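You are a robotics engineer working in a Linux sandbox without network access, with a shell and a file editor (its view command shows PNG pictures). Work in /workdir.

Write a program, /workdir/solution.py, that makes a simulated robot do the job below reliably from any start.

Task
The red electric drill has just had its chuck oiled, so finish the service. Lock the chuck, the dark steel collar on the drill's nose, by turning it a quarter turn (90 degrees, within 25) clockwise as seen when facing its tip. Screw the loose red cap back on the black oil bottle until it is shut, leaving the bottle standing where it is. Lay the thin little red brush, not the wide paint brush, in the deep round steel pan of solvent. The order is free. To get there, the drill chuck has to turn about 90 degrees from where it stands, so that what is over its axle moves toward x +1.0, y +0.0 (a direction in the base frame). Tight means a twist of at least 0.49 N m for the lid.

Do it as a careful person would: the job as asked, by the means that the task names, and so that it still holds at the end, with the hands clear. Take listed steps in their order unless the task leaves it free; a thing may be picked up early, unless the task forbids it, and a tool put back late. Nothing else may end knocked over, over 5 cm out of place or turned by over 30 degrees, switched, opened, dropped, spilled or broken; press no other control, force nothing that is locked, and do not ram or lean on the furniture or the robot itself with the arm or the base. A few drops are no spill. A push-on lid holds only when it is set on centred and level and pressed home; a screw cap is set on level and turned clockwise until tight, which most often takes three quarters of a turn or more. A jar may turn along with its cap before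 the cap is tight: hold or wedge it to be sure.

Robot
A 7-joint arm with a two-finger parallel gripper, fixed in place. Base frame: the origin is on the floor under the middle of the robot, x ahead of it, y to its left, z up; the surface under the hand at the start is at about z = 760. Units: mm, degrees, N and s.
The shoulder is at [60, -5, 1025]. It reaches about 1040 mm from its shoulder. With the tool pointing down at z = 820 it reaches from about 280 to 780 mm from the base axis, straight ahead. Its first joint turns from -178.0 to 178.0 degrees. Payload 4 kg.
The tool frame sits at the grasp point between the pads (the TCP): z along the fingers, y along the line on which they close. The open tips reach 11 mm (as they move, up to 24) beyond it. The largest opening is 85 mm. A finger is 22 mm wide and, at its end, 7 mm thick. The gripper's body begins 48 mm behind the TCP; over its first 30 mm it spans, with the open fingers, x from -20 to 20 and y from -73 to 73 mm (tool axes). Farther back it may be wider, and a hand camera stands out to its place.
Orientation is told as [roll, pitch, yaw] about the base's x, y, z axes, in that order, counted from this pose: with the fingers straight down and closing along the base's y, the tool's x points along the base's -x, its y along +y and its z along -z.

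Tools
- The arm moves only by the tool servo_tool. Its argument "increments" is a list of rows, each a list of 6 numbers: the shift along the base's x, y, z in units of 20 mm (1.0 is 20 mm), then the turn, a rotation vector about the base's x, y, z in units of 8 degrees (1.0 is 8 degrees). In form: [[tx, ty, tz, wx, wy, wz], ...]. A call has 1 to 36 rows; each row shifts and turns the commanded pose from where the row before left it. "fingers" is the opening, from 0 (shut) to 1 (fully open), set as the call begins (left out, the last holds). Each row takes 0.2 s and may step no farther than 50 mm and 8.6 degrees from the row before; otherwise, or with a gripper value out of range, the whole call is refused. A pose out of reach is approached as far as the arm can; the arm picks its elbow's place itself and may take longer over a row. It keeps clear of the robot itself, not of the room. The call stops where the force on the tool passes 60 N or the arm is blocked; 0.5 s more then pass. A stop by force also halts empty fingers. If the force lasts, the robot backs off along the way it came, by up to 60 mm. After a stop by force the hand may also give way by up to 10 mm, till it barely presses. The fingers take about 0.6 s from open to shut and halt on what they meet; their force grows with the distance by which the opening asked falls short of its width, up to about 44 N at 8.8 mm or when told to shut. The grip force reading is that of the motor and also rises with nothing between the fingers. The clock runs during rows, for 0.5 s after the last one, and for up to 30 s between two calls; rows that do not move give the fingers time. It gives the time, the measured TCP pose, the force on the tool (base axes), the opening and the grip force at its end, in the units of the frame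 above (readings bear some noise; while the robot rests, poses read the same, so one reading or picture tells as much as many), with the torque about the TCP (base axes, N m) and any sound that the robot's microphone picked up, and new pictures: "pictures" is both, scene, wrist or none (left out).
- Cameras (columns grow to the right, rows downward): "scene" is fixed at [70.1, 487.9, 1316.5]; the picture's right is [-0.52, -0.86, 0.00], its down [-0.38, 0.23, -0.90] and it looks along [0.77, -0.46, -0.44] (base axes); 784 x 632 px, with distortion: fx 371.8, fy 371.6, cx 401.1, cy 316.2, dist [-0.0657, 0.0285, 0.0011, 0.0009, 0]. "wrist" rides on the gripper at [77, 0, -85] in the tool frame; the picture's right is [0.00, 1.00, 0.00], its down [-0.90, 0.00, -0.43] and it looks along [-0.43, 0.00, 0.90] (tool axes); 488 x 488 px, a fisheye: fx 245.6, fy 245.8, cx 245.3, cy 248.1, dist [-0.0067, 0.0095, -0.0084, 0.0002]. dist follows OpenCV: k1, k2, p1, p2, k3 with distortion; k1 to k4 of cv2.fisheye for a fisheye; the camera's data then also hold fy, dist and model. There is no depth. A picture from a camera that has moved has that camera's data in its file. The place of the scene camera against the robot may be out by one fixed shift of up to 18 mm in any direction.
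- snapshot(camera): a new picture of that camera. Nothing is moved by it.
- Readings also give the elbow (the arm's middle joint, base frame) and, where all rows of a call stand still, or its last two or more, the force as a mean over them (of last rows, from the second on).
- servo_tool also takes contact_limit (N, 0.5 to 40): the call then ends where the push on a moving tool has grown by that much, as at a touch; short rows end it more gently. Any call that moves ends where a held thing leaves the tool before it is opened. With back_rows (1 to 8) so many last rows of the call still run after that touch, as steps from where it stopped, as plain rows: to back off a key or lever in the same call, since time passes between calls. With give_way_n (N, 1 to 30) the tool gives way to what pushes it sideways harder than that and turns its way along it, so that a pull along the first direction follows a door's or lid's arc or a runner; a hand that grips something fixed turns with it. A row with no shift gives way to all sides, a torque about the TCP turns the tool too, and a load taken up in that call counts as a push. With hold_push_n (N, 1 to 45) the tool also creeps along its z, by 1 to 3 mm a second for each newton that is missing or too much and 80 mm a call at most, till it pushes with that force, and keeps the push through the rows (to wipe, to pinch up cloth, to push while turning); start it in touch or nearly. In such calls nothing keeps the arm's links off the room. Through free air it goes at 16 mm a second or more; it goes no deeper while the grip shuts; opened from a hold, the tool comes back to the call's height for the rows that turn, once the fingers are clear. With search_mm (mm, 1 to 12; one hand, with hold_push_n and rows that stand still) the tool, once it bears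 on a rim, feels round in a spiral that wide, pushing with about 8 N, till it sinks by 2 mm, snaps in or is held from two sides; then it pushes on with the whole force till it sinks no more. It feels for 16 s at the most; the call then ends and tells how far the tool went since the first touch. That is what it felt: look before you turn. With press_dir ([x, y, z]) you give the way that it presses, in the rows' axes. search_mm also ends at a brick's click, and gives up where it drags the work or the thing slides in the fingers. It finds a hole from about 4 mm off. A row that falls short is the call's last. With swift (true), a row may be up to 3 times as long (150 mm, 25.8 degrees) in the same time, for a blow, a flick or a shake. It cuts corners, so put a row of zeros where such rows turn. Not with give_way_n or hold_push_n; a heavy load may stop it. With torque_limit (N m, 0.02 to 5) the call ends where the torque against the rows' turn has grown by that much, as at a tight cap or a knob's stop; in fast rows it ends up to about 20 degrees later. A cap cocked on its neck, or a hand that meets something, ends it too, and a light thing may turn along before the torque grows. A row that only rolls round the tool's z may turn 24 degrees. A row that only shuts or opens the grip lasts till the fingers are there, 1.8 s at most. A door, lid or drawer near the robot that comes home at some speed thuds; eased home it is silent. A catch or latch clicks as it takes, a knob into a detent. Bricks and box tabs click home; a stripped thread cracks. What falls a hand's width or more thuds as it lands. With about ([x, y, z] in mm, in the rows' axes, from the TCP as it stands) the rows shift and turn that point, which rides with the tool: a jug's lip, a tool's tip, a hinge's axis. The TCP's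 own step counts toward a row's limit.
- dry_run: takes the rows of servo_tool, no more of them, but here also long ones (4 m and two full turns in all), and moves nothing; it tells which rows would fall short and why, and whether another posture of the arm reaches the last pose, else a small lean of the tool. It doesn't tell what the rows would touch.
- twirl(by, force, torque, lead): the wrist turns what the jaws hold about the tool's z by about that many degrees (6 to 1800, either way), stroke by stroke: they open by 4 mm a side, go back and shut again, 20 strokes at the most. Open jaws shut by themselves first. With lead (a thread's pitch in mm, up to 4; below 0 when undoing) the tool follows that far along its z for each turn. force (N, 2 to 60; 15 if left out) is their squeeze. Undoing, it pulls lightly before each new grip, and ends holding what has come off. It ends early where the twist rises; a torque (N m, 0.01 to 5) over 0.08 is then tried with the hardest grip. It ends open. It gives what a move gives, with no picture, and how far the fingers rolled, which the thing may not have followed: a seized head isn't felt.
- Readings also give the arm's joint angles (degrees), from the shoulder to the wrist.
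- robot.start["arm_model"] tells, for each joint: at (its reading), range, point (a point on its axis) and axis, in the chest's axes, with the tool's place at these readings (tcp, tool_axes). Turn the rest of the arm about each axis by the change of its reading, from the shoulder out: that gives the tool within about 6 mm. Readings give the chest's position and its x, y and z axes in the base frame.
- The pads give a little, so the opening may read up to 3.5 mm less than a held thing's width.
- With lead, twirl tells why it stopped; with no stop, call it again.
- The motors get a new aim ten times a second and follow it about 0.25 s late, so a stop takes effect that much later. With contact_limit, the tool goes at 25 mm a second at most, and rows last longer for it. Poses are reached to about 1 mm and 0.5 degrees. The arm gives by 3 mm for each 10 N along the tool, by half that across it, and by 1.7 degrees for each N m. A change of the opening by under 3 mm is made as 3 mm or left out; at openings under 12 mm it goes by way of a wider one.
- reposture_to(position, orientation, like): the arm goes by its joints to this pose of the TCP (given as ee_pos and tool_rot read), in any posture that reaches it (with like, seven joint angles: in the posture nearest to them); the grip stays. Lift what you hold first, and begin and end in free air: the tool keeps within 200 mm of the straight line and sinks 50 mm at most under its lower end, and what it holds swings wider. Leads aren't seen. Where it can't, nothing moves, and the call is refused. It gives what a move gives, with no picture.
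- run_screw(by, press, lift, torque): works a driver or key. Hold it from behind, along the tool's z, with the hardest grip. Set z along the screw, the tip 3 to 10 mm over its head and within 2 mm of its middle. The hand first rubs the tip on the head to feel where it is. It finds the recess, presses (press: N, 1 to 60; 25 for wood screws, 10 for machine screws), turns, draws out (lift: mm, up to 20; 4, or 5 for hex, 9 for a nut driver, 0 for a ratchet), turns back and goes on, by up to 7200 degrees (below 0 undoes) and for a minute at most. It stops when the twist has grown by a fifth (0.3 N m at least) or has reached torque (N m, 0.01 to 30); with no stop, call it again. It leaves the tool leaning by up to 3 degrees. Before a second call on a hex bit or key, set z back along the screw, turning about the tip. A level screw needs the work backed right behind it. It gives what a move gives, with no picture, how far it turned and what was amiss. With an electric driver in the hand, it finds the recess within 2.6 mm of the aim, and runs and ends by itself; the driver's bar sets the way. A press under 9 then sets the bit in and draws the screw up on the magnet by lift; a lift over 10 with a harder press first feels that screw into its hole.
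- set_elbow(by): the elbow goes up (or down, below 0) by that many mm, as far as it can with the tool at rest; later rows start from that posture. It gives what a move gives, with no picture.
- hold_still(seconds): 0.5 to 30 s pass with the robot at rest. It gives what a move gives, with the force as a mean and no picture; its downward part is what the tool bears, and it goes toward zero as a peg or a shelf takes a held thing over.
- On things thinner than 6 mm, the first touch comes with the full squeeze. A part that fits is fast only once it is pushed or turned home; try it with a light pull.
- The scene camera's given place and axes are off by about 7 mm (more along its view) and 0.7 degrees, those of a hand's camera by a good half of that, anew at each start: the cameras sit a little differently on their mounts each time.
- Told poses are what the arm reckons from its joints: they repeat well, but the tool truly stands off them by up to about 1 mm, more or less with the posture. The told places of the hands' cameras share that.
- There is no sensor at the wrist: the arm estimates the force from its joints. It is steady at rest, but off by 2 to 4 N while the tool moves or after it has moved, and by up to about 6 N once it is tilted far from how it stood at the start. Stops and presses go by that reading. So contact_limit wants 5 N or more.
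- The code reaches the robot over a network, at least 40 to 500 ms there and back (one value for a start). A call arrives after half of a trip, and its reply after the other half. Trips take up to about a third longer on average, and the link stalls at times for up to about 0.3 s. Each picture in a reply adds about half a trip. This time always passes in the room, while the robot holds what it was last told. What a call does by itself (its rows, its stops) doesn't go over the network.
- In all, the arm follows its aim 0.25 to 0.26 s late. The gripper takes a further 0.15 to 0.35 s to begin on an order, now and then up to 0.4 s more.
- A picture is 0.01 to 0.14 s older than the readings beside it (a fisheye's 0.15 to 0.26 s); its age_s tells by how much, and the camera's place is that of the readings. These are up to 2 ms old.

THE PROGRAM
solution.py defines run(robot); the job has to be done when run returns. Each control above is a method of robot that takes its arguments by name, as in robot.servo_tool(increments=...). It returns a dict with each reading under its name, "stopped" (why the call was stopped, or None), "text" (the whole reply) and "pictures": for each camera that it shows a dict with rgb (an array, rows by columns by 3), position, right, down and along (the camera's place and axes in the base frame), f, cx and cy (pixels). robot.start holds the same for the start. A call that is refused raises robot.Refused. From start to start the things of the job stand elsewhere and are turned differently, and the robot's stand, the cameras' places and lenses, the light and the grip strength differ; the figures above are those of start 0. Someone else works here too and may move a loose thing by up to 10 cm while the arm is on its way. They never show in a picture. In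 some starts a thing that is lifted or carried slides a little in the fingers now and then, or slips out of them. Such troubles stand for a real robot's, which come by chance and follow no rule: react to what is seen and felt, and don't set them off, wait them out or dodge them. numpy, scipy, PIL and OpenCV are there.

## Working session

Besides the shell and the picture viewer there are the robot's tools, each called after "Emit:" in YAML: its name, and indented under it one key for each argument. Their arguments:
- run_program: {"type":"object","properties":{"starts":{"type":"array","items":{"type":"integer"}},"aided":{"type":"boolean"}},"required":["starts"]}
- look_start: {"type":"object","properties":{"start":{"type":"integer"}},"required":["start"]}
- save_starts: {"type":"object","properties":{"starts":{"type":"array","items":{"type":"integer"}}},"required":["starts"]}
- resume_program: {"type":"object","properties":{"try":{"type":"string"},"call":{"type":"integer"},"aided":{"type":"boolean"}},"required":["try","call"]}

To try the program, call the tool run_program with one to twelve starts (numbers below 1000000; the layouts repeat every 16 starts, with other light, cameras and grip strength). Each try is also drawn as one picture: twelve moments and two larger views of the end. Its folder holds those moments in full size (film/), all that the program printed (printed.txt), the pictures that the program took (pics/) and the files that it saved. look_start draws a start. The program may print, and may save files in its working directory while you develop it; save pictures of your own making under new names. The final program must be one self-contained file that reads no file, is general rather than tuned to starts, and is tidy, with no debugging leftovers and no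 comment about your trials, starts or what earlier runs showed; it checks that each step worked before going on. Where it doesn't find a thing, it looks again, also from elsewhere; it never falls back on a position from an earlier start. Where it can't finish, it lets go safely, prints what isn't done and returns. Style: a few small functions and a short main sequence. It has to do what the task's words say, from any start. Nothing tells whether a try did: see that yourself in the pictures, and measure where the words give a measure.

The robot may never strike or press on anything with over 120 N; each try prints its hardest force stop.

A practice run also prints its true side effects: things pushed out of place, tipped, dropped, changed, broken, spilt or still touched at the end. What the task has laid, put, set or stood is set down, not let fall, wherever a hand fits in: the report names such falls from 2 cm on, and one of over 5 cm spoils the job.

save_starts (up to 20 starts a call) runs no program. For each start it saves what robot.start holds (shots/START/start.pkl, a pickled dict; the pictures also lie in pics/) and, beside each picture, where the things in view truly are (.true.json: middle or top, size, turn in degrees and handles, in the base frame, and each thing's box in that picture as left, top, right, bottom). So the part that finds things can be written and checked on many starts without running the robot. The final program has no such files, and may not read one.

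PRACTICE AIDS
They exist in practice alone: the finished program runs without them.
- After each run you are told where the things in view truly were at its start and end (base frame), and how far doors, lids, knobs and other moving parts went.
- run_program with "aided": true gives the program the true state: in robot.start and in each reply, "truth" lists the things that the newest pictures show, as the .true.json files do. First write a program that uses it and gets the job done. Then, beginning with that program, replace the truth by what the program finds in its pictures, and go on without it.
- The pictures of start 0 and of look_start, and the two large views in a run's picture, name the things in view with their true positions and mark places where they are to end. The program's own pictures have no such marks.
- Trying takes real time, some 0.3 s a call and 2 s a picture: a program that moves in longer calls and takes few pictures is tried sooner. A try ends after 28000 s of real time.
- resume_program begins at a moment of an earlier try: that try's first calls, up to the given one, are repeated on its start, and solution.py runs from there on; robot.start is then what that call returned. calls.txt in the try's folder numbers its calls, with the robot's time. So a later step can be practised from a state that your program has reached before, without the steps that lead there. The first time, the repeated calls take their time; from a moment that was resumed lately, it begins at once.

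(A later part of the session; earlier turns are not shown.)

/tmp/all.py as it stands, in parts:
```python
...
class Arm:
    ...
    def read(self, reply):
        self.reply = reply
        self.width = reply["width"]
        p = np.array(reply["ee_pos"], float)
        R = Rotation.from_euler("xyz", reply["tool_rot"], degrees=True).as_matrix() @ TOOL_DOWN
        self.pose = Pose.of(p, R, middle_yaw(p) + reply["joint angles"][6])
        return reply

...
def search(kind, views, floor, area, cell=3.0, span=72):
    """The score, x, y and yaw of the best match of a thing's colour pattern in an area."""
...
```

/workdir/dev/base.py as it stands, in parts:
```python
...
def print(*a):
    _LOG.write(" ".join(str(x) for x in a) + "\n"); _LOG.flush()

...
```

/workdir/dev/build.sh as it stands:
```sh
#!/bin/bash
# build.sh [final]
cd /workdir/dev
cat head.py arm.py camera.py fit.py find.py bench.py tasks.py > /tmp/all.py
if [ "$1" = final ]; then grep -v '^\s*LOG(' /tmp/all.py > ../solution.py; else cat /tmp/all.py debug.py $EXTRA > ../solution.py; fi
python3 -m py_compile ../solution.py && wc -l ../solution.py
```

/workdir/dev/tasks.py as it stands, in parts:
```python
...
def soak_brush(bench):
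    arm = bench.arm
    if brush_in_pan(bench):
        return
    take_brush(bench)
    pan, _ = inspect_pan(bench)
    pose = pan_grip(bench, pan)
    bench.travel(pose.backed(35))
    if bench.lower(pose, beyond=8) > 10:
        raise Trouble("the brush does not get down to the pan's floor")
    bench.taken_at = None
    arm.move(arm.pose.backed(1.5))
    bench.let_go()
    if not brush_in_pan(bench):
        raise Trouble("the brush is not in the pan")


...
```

Emit:
run_program:
  starts: [0,2,3,5,6,9,12,14]
  aided: true

```text
start 0: the program ran to its end; ended at 354 s after 228 calls; force stops 0; side effects: none; picture: runs/014_start0/film.png
truly, at the start (base frame, mm): drill chuck middle [650.0, 381.0, 793.0], turned to -0.0 degrees (shut 0.0, open 360.0); motor oil bottle middle [647.0, 230.0, 871.0], turned 16.0 degrees; small grease brush middle [392.0, 156.0, 765.0], turned 169.0 degrees; parts wash pan middle [620.0, -160.0, 798.0], turned -24.0 degrees
truly, at the end (base frame, mm): drill chuck middle [650.0, 380.0, 793.0], turned to -91.9 degrees (shut 0.0, open 360.0); motor oil bottle middle [647.0, 226.0, 871.0], turned 14.0 degrees; parts wash pan middle [620.0, -160.0, 798.0], turned -24.0 degrees; selector wheel middle [928.0, -30.0, 807.0], turned to 0.0 degrees (shut -36.0, open 36.0); lever roller middle [917.0, 10.0, 811.0], turned to 0.1 degrees (shut 0.0, open 360.0); gear selector middle [933.0, -28.0, 788.0], turned -70.0 degrees; roller lever middle [931.0, 17.0, 814.0], turned to 0.1 degrees (shut 0.0, open 18.0); domed hub cap middle [983.0, -346.0, 798.0], turned -90.0 degrees; wire brush middle [844.0, -514.0, 775.0], turned 68.0 degrees; flywheel side crankcase middle [961.0, -284.0, 789.0], turned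 -90.0 degrees; lid middle [647.0, 226.0, 976.0], turned -28.0 degrees; steel strap middle [1058.0, -352.0, 819.0], turned -45.0 degrees
truly, parts that move: drill chuck turns from 0 (shut) to 360 (open) degrees: -0 at the start, -92 to -0 on the way, -91.9 at the end; drill trigger slides from 0 (shut) to 6 (open) mm: -0 at the start, -0 to -0 on the way, -0 at the end; roller lever turns from 0 (shut) to 18 (open) degrees: 0.1 at the start, 0.1 to 0.1 on the way, 0.1 at the end; selector wheel turns from -36 (shut) to 36 (open) degrees: 0 at the start, 0 to 0 on the way, 0 at the end; lever roller turns from 0 (shut) to 360 (open) degrees: 0.1 at the start, 0.1 to 0.1 on the way, 0.1 at the end
The service is finished.

start 2: the program ran to its end; ended at 379 s after 226 calls; force stops 0; side effects: none; picture: runs/014_start2/film.png
truly, at the start (base frame, mm): drill chuck middle [600.0, 331.0, 793.0], turned to -0.0 degrees (shut 0.0, open 360.0); motor oil bottle middle [570.0, 171.0, 871.0], turned -112.0 degrees; small grease brush middle [423.0, 207.0, 765.0], turned 77.0 degrees; parts wash pan middle [578.0, -90.0, 798.0], turned -13.0 degrees
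truly, at the end (base frame, mm): drill chuck middle [600.0, 330.0, 793.0], turned to -91.5 degrees (shut 0.0, open 360.0); motor oil bottle middle [571.0, 172.0, 871.0], turned -110.0 degrees; parts wash pan middle [578.0, -90.0, 798.0], turned -13.0 degrees; lid middle [571.0, 172.0, 976.0], turned -35.0 degrees; lever roller middle [867.0, -40.0, 811.0], turned to 0.1 degrees (shut 0.0, open 360.0); selector wheel middle [878.0, -80.0, 807.0], turned to 0.0 degrees (shut -36.0, open 36.0); roller lever middle [881.0, -33.0, 814.0], turned to 0.1 degrees (shut 0.0, open 18.0); gear selector middle [883.0, -78.0, 788.0], turned -70.0 degrees
truly, parts that move: drill chuck turns from 0 (shut) to 360 (open) degrees: -0 at the start, -91.5 to -0 on the way, -91.5 at the end; drill trigger slides from 0 (shut) to 6 (open) mm: -0 at the start, -0 to -0 on the way, -0 at the end; roller lever turns from 0 (shut) to 18 (open) degrees: 0.1 at the start, 0.1 to 0.1 on the way, 0.1 at the end; selector wheel turns from -36 (shut) to 36 (open) degrees: 0 at the start, 0 to 0 on the way, 0 at the end; lever roller turns from 0 (shut) to 360 (open) degrees: 0.1 at the start, 0.1 to 0.1 on the way, 0.1 at the end
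The service is finished.

start 3: the program ran to its end; ended at 363 s after 249 calls; force stops 0; side effects: none; picture: runs/014_start3/film.png
truly, at the start (base frame, mm): drill chuck middle [650.0, 331.0, 793.0], turned to -0.0 degrees (shut 0.0, open 360.0); motor oil bottle middle [602.0, 206.0, 871.0], turned 85.0 degrees; small grease brush middle [626.0, 49.0, 765.0], turned -168.0 degrees; parts wash pan middle [572.0, -248.0, 798.0], turned 174.0 degrees
truly, at the end (base frame, mm): drill chuck middle [649.0, 330.0, 793.0], turned to -90.3 degrees (shut 0.0, open 360.0); motor oil bottle middle [601.0, 205.0, 871.0], turned 85.0 degrees; parts wash pan middle [572.0, -248.0, 798.0], turned 174.0 degrees; selector wheel middle [928.0, -80.0, 807.0], turned to 0.0 degrees (shut -36.0, open 36.0)
truly, parts that move: drill chuck turns from 0 (shut) to 360 (open) degrees: -0 at the start, -90.3 to -0 on the way, -90.3 at the end; drill trigger slides from 0 (shut) to 6 (open) mm: -0 at the start, -0 to -0 on the way, -0 at the end; roller lever turns from 0 (shut) to 18 (open) degrees: 0.1 at the start, 0.1 to 0.1 on the way, 0.1 at the end; lever roller turns from 0 (shut) to 360 (open) degrees: 0.1 at the start, 0.1 to 0.1 on the way, 0.1 at the end; selector wheel turns from -36 (shut) to 36 (open) degrees: 0 at the start, 0 to 0 on the way, 0 at the end
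The service is finished.

start 5: the program ran to its end; ended at 345 s after 234 calls; force stops 0; side effects: none; picture: runs/014_start5/film.png
truly, at the start (base frame, mm): drill chuck middle [600.0, 381.0, 793.0], turned to -0.0 degrees (shut 0.0, open 360.0); motor oil bottle middle [627.0, 270.0, 871.0], turned -10.0 degrees; small grease brush middle [360.0, 319.0, 765.0], turned -13.0 degrees; parts wash pan middle [553.0, -14.0, 798.0], turned -75.0 degrees
truly, at the end (base frame, mm): drill chuck middle [600.0, 380.0, 793.0], turned to -93.6 degrees (shut 0.0, open 360.0); motor oil bottle middle [624.0, 269.0, 871.0], turned -9.0 degrees; parts wash pan middle [553.0, -14.0, 798.0], turned -75.0 degrees; selector wheel middle [878.0, -30.0, 807.0], turned to 0.0 degrees (shut -36.0, open 36.0); lid middle [624.0, 269.0, 976.0], turned 50.0 degrees; roller lever middle [881.0, 17.0, 814.0], turned to 0.1 degrees (shut 0.0, open 18.0); gear selector middle [883.0, -28.0, 788.0], turned -70.0 degrees
truly, parts that move: drill chuck turns from 0 (shut) to 360 (open) degrees: -0 at the start, -93.6 to -0 on the way, -93.6 at the end; drill trigger slides from 0 (shut) to 6 (open) mm: -0 at the start, -0 to -0 on the way, -0 at the end; roller lever turns from 0 (shut) to 18 (open) degrees: 0.1 at the start, 0.1 to 0.1 on the way, 0.1 at the end; lever roller turns from 0 (shut) to 360 (open) degrees: 0.1 at the start, 0.1 to 0.1 on the way, 0.1 at the end; selector wheel turns from -36 (shut) to 36 (open) degrees: 0 at the start, 0 to 0 on the way, 0 at the end
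The service is finished.

start 6: the program ran to its end; ended at 427 s after 307 calls; force stops 0; side effects: none; picture: runs/014_start6/film.png
truly, at the start (base frame, mm): drill chuck middle [650.0, 331.0, 793.0], turned to -0.0 degrees (shut 0.0, open 360.0); motor oil bottle middle [562.0, 226.0, 871.0], turned -71.0 degrees; small grease brush middle [358.0, -168.0, 765.0], turned -73.0 degrees; parts wash pan middle [744.0, 14.0, 798.0], turned -179.0 degrees; lid middle [420.0, 330.0, 771.0], turned -90.0 degrees
truly, at the end (base frame, mm): drill chuck middle [650.0, 330.0, 793.0], turned to -91.0 degrees (shut 0.0, open 360.0); motor oil bottle middle [563.0, 227.0, 871.0], turned -70.0 degrees; parts wash pan middle [744.0, 14.0, 798.0], turned -179.0 degrees; roller lever middle [931.0, -33.0, 814.0], turned to 0.1 degrees (shut 0.0, open 18.0); lid middle [563.0, 227.0, 976.0], turned -22.0 degrees; selector wheel middle [928.0, -80.0, 807.0], turned to 0.0 degrees (shut -36.0, open 36.0); gear selector middle [933.0, -78.0, 788.0], turned -70.0 degrees; swing arm crankcase middle [1095.0, 146.0, 870.0], turned -90.0 degrees; gear cable offcut middle [1061.0, 296.0, 762.0]; electric drill middle [601.0, 452.0, 793.0], turned -90.0 degrees
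truly, parts that move: drill chuck turns from 0 (shut) to 360 (open) degrees: -0 at the start, -91 to 0.1 on the way, -91 at the end; drill trigger slides from 0 (shut) to 6 (open) mm: -0 at the start, -0 to -0 on the way, -0 at the end; roller lever turns from 0 (shut) to 18 (open) degrees: 0.1 at the start, 0.1 to 0.1 on the way, 0.1 at the end; selector wheel turns from -36 (shut) to 36 (open) degrees: 0 at the start, 0 to 0 on the way, 0 at the end
soak_brush: the fingers closed to 0 mm and not on the brush
The service is finished.

start 9: the program ran to its end; ended at 368 s after 269 calls; force stops 0; side effects: none; picture: runs/014_start9/film.png
truly, at the start (base frame, mm): drill chuck middle [700.0, 431.0, 793.0], turned to -0.0 degrees (shut 0.0, open 360.0); motor oil bottle middle [622.0, 201.0, 871.0], turned -99.0 degrees; small grease brush middle [489.0, 324.0, 765.0], turned 8.0 degrees; parts wash pan middle [617.0, -120.0, 798.0], turned -148.0 degrees
truly, at the end (base frame, mm): drill chuck middle [699.0, 430.0, 793.0], turned to -93.9 degrees (shut 0.0, open 360.0); motor oil bottle middle [621.0, 200.0, 871.0], turned -100.0 degrees; parts wash pan middle [617.0, -120.0, 798.0], turned -148.0 degrees; lid middle [621.0, 200.0, 976.0], turned -30.0 degrees; selector wheel middle [978.0, 20.0, 807.0], turned to 0.0 degrees (shut -36.0, open 36.0)
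truly, parts that move: drill chuck turns from 0 (shut) to 360 (open) degrees: -0 at the start, -93.9 to -0 on the way, -93.9 at the end; drill trigger slides from 0 (shut) to 6 (open) mm: -0 at the start, -0 to -0 on the way, -0 at the end; roller lever turns from 0 (shut) to 18 (open) degrees: 0.1 at the start, 0.1 to 0.1 on the way, 0.1 at the end; selector wheel turns from -36 (shut) to 36 (open) degrees: 0 at the start, 0 to 0 on the way, 0 at the end; lever roller turns from 0 (shut) to 360 (open) degrees: 0.1 at the start, 0.1 to 0.1 on the way, 0.1 at the end
The service is finished.

start 12: the program ran to its end; ended at 350 s after 231 calls; force stops 0; side effects: none; picture: runs/014_start12/film.png
truly, at the start (base frame, mm): drill chuck middle [600.0, 431.0, 793.0], turned to -0.0 degrees (shut 0.0, open 360.0); motor oil bottle middle [595.0, 318.0, 871.0], turned 150.0 degrees; small grease brush middle [378.0, 249.0, 765.0], turned 98.0 degrees; parts wash pan middle [538.0, -1.0, 798.0], turned -113.0 degrees
truly, at the end (base frame, mm): drill chuck middle [598.0, 430.0, 793.0], turned to -91.0 degrees (shut 0.0, open 360.0); motor oil bottle middle [593.0, 319.0, 871.0], turned 151.0 degrees; parts wash pan middle [538.0, -1.0, 798.0], turned -113.0 degrees; lever roller middle [867.0, 60.0, 811.0], turned to 0.1 degrees (shut 0.0, open 360.0); selector wheel middle [878.0, 20.0, 807.0], turned to 0.0 degrees (shut -36.0, open 36.0); lid middle [593.0, 319.0, 976.0], turned -26.0 degrees; roller lever middle [881.0, 67.0, 814.0], turned to 0.1 degrees (shut 0.0, open 18.0); gear selector middle [883.0, 22.0, 788.0], turned -70.0 degrees
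truly, parts that move: drill chuck turns from 0 (shut) to 360 (open) degrees: -0 at the start, -91 to -0 on the way, -91 at the end; drill trigger slides from 0 (shut) to 6 (open) mm: -0 at the start, -0 to -0 on the way, -0 at the end; roller lever turns from 0 (shut) to 18 (open) degrees: 0.1 at the start, 0.1 to 0.1 on the way, 0.1 at the end; selector wheel turns from -36 (shut) to 36 (open) degrees: 0 at the start, 0 to 0 on the way, 0 at the end; lever roller turns from 0 (shut) to 360 (open) degrees: 0.1 at the start, 0.1 to 0.1 on the way, 0.1 at the end
The service is finished.

start 14: the program ran to its end; ended at 366 s after 268 calls; force stops 0; side effects: none; picture: runs/014_start14/film.png
truly, at the start (base frame, mm): drill chuck middle [650.0, 331.0, 793.0], turned to -0.0 degrees (shut 0.0, open 360.0); motor oil bottle middle [604.0, 220.0, 871.0], turned 67.0 degrees; small grease brush middle [413.0, -117.0, 765.0], turned -49.0 degrees; parts wash pan middle [644.0, -38.0, 798.0], turned -159.0 degrees
truly, at the end (base frame, mm): drill chuck middle [649.0, 330.0, 793.0], turned to -91.9 degrees (shut 0.0, open 360.0); motor oil bottle middle [608.0, 217.0, 871.0], turned 65.0 degrees; parts wash pan middle [644.0, -38.0, 798.0], turned -159.0 degrees; selector wheel middle [928.0, -80.0, 807.0], turned to 0.0 degrees (shut -36.0, open 36.0); roller lever middle [931.0, -33.0, 814.0], turned to 0.1 degrees (shut 0.0, open 18.0); lid middle [608.0, 217.0, 976.0], turned -25.0 degrees; gear selector middle [933.0, -78.0, 788.0], turned -70.0 degrees; flywheel side crankcase middle [961.0, -334.0, 789.0], turned -90.0 degrees
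truly, parts that move: drill chuck turns from 0 (shut) to 360 (open) degrees: -0 at the start, -91.9 to -0 on the way, -91.9 at the end; drill trigger slides from 0 (shut) to 6 (open) mm: -0 at the start, -0 to -0 on the way, -0 at the end; roller lever turns from 0 (shut) to 18 (open) degrees: 0.1 at the start, 0.1 to 0.1 on the way, 0.1 at the end; lever roller turns from 0 (shut) to 360 (open) degrees: 0.1 at the start, 0.1 to 0.1 on the way, 0.1 at the end; selector wheel turns from -36 (shut) to 36 (open) degrees: 0 at the start, 0 to 0 on the way, 0 at the end
The service is finished.
```

```bash
cd /workdir/dev && cat > rep.py <<'E'
import sys,re,pickle,numpy as np
for run in sys.argv[1:]:
    L=open(f'/workdir/runs/{run}/log.txt').read().splitlines()
    print('==',run)
    rel0=None;rel=None;last=None;tot=0;out=[];brush=None
    for l in L:
        m=re.search(r'bottle\[(\d+), (-?\d+), (\d+)\]/(-?[\d.]+) lid\[(\d+), (-?\d+), (\d+)\]/(-?[\d.]+)',l)
        if m and 970<int(m.group(7))<981 and abs(int(m.group(1))-int(m.group(5)))<4:
            r=float(m.group(8))-float(m.group(4))
            if last is not None: tot+=-((r-last+180)%360-180)
            last=r
            if not out or out[-1]!=round(tot): out.append(round(tot))
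        b=re.search(r'brush(\[.*?\]/-?[\d.]+)',l)
        if b: brush=b.group(1)
        if re.search(r'TROUBLE|Traceback| seat |neck again|brush grip|stroke|crack|thud|click',l): print('  ',l[:150])
    print('   thread',out,'brush',brush, 'turn scores',[l.split()[-1] for l in L if 'bottle turn' in l][:20])
E
python3 rep.py 014_start{0,2,3,5,6,9,12,14}
```

```text
== 014_start0
    102.2 neck again [648.1 230.1] 0.74
    114.3 seat 0 0 [ 0.1  0.  24.4] -0.6
    271.4 stroke 0 -30 30
    329.7 brush grip [394.4 156.7 782.6] 169 136
   thread [0, 47, 95, 144, 192, 240, 257, 256, 258, 259, 260, 259, 260, 259] brush [617, -158, 769]/134.0 turn scores ['0.33', '0.41', '0.41', '0.39', '0.3', '0.31', '0.3', '0.33', '0.28', '0.32', '0.29', '0.32', '0.28', '0.31', '0.28', '0.32']
== 014_start2
     98.8 neck again [571.4 171.9] 0.7
    112.8 seat 0 0 [ 0.6  0.  26.2] -0.6
    288.6 stroke 0 -30 45
    345.1 brush grip [424.6 206.2 784. ] 77 52
   thread [0, 48, 96, 144, 192, 240, 256, 257, 260, 263, 264] brush [580, -89, 769]/80.0 turn scores ['0.24', '0.24', '0.37', '0.34', '0.41', '0.38', '0.36', '0.35', '0.37', '0.35', '0.35', '0.36', '0.37', '0.38', '0.35', '0.39']
== 014_start3
     86.7 neck again [601.7 206.6] 0.63
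     94.8 seat 0 0 [-0.1  0.  25.2] -0.9
    284.0 stroke 4 -35 30
    339.9 brush grip [624.9  48.9 782.2] 192 32
   thread [0, 47, 95, 143, 189, 238, 256, 257, 258, 257, 258] brush [572, -248, 769]/-176.0 turn scores ['0.34', '0.37', '0.39', '0.31', '0.3', '0.33', '0.37', '0.39', '0.36', '0.39', '0.37', '0.41', '0.37', '0.4', '0.37', '0.4']
== 014_start5
     92.2 neck again [627.8 271.4] 0.55
    102.5 seat 0 0 [-0.2  0.  25.8] -0.7
    277.9 stroke 0 -35 45
    321.5 brush grip [360.6 320.7 781.3] 348 12
   thread [0, 48, 96, 144, 192, 240, 255, 254, 255, 256, 255, 256] brush [552, -13, 769]/-32.0 turn scores ['0.29', '0.4', '0.42', '0.41', '0.39', '0.29', '0.29', '0.31', '0.25', '0.31', '0.25', '0.3', '0.27', '0.26', '0.25', '0.27', '0.25']
== 014_start6
     81.0 neck again [562.6 226.4] 0.65
     93.5 seat 0 0 [ 0.   0.  25.9] -0.6
    273.3 stroke 0 -10 18
    346.2 brush grip [ 357.7 -168.3  781.5] 287 239
    356.4 TROUBLE the fingers closed to 0 mm and not on the brush
    400.1 brush grip [ 410.2 -211.6  781.5] 286 212
   thread [0, 47, 95, 144, 192, 240, 257, 258, 259, 258, 259] brush [745, 11, 769]/-59.0 turn scores ['0.24', '0.35', '0.34', '0.36', '0.39', '0.45', '0.39', '0.43', '0.35', '0.42', '0.4', '0.4', '0.39', '0.41', '0.38', '0.39', '0.39']
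== 014_start9
     86.8 neck again [622.4 201.6] 0.71
     97.2 seat 0 0 [-0.   0.  25.1] -0.3
    275.1 stroke 0 -35 18
    344.6 brush grip [487.3 324.3 782.9] 8 43
   thread [0, 49, 97, 146, 193, 241, 256, 257, 258] brush [619, -120, 769]/18.0 turn scores ['0.31', '0.27', '0.38', '0.36', '0.37', '0.38', '0.37', '0.41', '0.34', '0.39', '0.35', '0.39', '0.34', '0.39', '0.39', '0.4', '0.4']
== 014_start12
     98.1 neck again [595.5 318.5] 0.45
    109.9 seat 0 0 [ 0.4  0.  26. ] -0.6
    265.0 stroke 8 -35 30
    325.2 brush grip [378.4 249.  782.5] 98 90
   thread [0, 48, 96, 144, 192, 241, 255, 257, 256, 258, 257, 258] brush [538, 2, 769]/90.0 turn scores ['0.33', '0.31', '0.27', '0.3', '0.41', '0.34', '0.38', '0.39', '0.38', '0.4', '0.35', '0.38', '0.35', '0.38', '0.35', '0.38']
== 014_start14
     93.2 neck again [604.3 221.5] 0.68
    105.5 seat 0 0 [ 0.5  0.  25.1] 18.0
    114.1 seat 1.8 0 [ 0.4  0.  24.6] -0.4
    291.7 stroke 11 -30 30
    341.4 brush grip [ 413.2 -116.2  782.8] 311 55
   thread [0, 48, 96, 143, 191, 239, 253, 252, 253, 257, 258] brush [644, -38, 769]/-64.0 turn scores ['0.32', '0.36', '0.4', '0.29', '0.32', '0.28', '0.31', '0.32', '0.33', '0.37', '0.31', '0.31', '0.3', '0.29', '0.29', '0.28', '0.29']
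```

View /workdir/runs/014_start6/film.png

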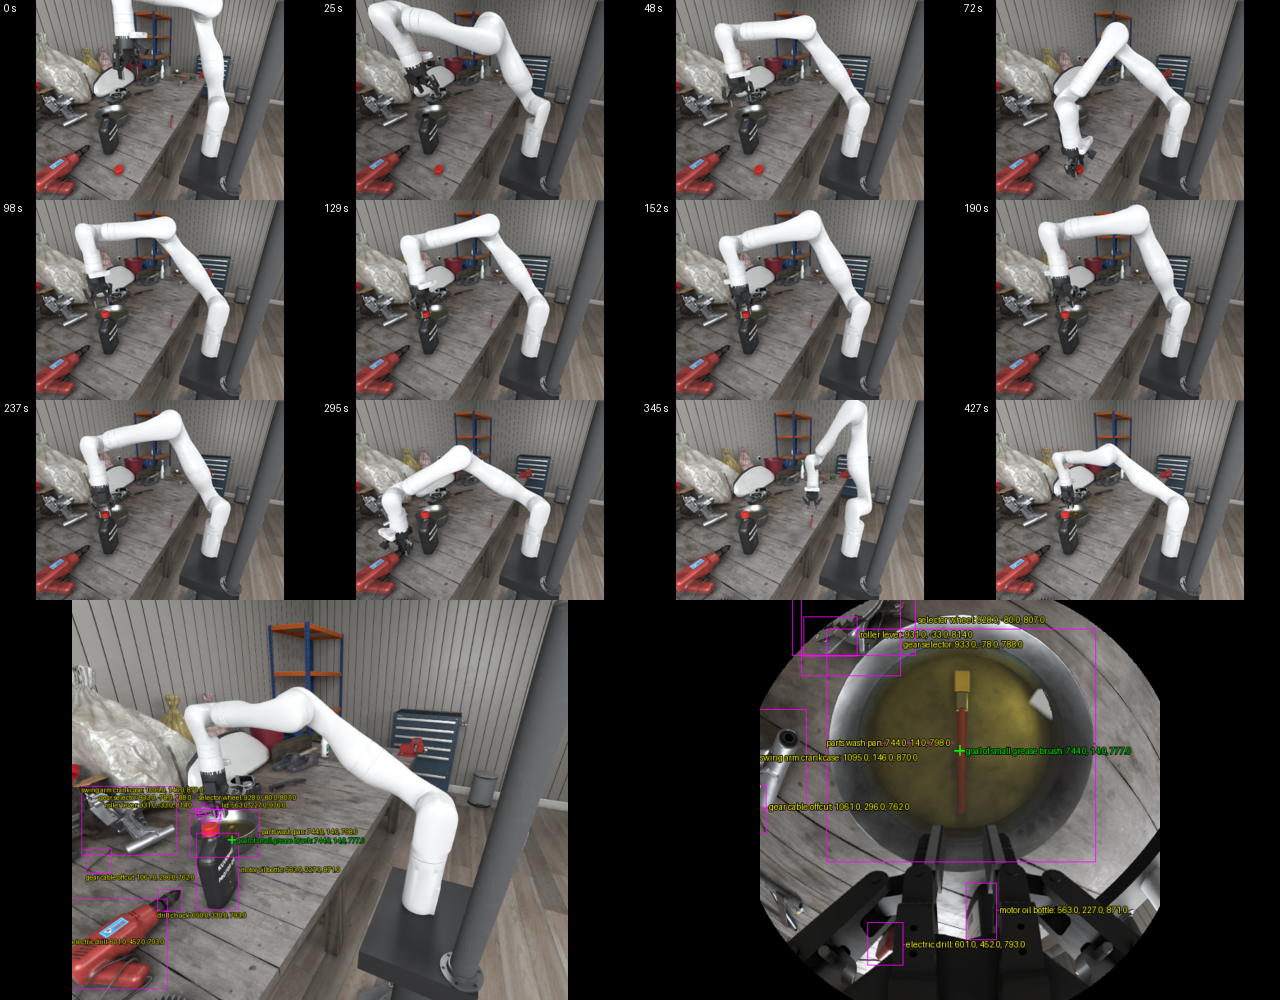

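```bash
cd /workdir/dev && sed -i 's/    bench.travel(pose.backed(35))/    bench.travel(pose.backed(PAN_HEIGHT + 5))/' tasks.py && ./build.sh && grep -n -B3 -A12 'brush grip' ../runs/014_start6/log.txt | cut -c1-210 | head -40
```

```text
980 ../solution.py
297- 346.2   [250] 1  p [350.6, -148.2, 891.4] [-0.5, -0.1, -72.8] F [2.7, 1.4, 1.1] Tz -0.03 w 31.6 g 0.2 j7 126.2  
298- 346.2   [251] pic 47 bottle[563, 227, 871]/-70.0 lid[563, 227, 976]/-22.0 chuck[650, 330, 793]/-91.0 brush[358, -168, 765]/-73.0 pan[744, 14, 798]/-179.0
299- 346.2 locate brush 1 [ 351.7 -149.2  107.4] 0.75 0.54
300: 346.2 brush grip [ 357.7 -168.3  781.5] 287 239
301- 348.2   [252] 5  p [358.0, -169.3, 801.5] [0.3, 0.2, -72.8] F [2.2, -1.0, -0.1] Tz -0.04 w 31.6 g 0.1 j7 124.2  
302- 349.0   [253] 1  p [357.4, -167.7, 801.8] [-0.1, 0.2, -72.3] F [4.1, 0.4, -1.9] Tz -0.14 w 31.6 g 0.1 j7 123.9  
303- 349.8   [254] 1  p [357.8, -168.5, 801.8] [-0.1, -0.3, -72.8] F [1.9, 0.2, 2.2] Tz -0.02 w 31.6 g 0.0 j7 123.1  
304- 350.6   [255] 1  p [357.6, -167.6, 801.2] [-0.2, 0.2, -72.3] F [1.1, 0.8, 0.9] Tz -0.04 w 31.6 g 0.0 j7 123.8  
305- 351.4   [256] 1  p [357.8, -168.7, 802.0] [0.4, -0.2, -72.8] F [0.2, 0.0, -0.2] Tz -0.09 w 31.6 g 0.1 j7 123.6  
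306- 352.1   [257] 1  p [357.4, -167.6, 801.0] [-0.2, 0.2, -72.8] F [0.1, 1.4, 1.1] Tz -0.14 w 31.6 g 0.0 j7 123.4  
307- 354.4   [258] 10 {'contact_limit': 6} p [357.9, -168.2, 783.2] [-0.1, -0.3, -72.3] F [1.7, -0.2, 3.1] Tz -0.11 w 31.6 g 0.1 j7 122.2 stopped in row 8: the force on the tool changed by as much as was aske 
308- 355.2   [259] 1  p [357.8, -168.5, 785.2] [-0.1, -0.3, -72.3] F [2.1, 0.4, 1.3] Tz -0.13 w 31.6 g 0.1 j7 122.2  
309- 356.4   [260] 1 {'fingers': 0.0} p [357.7, -168.4, 785.1] [-0.1, -0.3, -72.3] F [2.1, 0.4, 1.4] Tz -0.13 w 0.0 g 33.8 j7 122.2  
310- 356.4 TROUBLE the fingers closed to 0 mm and not on the brush
311- 357.6   [261] 1 {'fingers': 0.16} p [357.7, -168.4, 785.2] [-0.1, -0.3, -72.3] F [2.1, 0.3, 1.4] Tz -0.13 w 13.9 g 0.1 j7 122.2  
312- 358.7   [262] 2  p [357.8, -168.5, 835.8] [0.0, -0.3, -72.3] F [2.0, 0.1, 0.3] Tz -0.11 w 13.9 g 0.1 j7 125.0  
--
343- 400.1   [286] 1  p [404.5, -191.5, 890.9] [0.3, -0.2, 106.4] F [2.9, 1.6, -0.8] Tz -0.11 w 32.0 g 0.0 j7 -32.2  
344- 400.1   [287] pic 55 bottle[563, 227, 871]/-70.0 chuck[650, 330, 793]/-91.0 brush[411, -212, 765]/-73.0 pan[744, 14, 798]/-179.0
345- 400.1 locate brush 1 [ 404.6 -192.4  106.5] 0.74 0.51
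346: 400.1 brush grip [ 410.2 -211.6  781.5] 286 212
347- 402.2   [288] 5  p [410.0, -212.6, 801.3] [-0.2, 0.2, 106.4] F [0.5, -1.9, 1.6] Tz 0.02 w 32.0 g 0.1 j7 -24.4  
348- 403.0   [289] 1  p [409.8, -211.0, 801.0] [-0.2, -0.2, 106.4] F [2.0, 1.9, 0.9] Tz -0.06 w 32.0 g 0.0 j7 -24.2  
349- 403.8   [290] 1  p [410.5, -211.6, 802.0] [0.2, 0.4, 106.4] F [3.5, 0.3, 0.7] Tz -0.13 w 32.0 g 0.1 j7 -25.1  
350- 404.6   [291] 1  p [410.1, -212.2, 800.9] [-0.1, -0.2, 106.9] F [1.8, 0.2, -0.7] Tz -0.09 w 32.0 g 0.0 j7 -23.9  
351- 405.4   [292] 1  p [410.1, -211.2, 802.1] [-0.2, -0.2, 106.4] F [2.3, 0.4, 1.8] Tz -0.06 w 32.0 g 0.1 j7 -24.3  
352- 406.2   [293] 1  p [410.6, -210.8, 801.4] [0.3, -0.1, 106.4] F [1.2, 0.1, 0.1] Tz -0.11 w 32.0 g 0.1 j7 -24.9  
353- 408.5   [294] 10 {'contact_limit': 6} p [410.9, -212.1, 783.2] [0.3, -0.1, 106.4] F [3.3, 0.3, 2.4] Tz -0.02 w 32.0 g 0.0 j7 -23.8 stopped in row 9: the force on the tool changed by as much as was aske 
354- 409.3   [295] 1  p [411.1, -212.3, 785.3] [0.3, -0.1, 106.4] F [1.7, 0.8, 1.9] Tz -0.04 w 32.0 g 0.1 j7 -24.0  
355- 410.5   [296] 1 {'fingers': 0.0} p [411.1, -212.3, 785.3] [0.2, 0.4, 106.4] F [2.6, 2.0, 0.4] Tz -0.15 w 9.9 g 42.2 j7 -24.1  
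356- 415.1   [297] 16  p [723.7, 46.0, 909.7] [-0.1, -0.2, 120.9] F [1.0, 0.4, 1.0] Tz -0.06 w 9.9 g 42.0 j7 -57.1  
357- 415.9   [298] 1  p [723.7, 46.0, 909.6] [-0.1, -0.2, 120.9] F [1.0, 0.4, 1.0] Tz -0.06 w 9.9 g 41.9 j7 -57.1  
358- 415.9   [299] pic 56 bottle[563, 227, 871]/-70.0 lid[563, 227, 976]/-22.0 chuck[650, 330, 793]/-91.0 brush[724, 46, 889]/-59.0 pan[744, 14, 798]/-179.0
```

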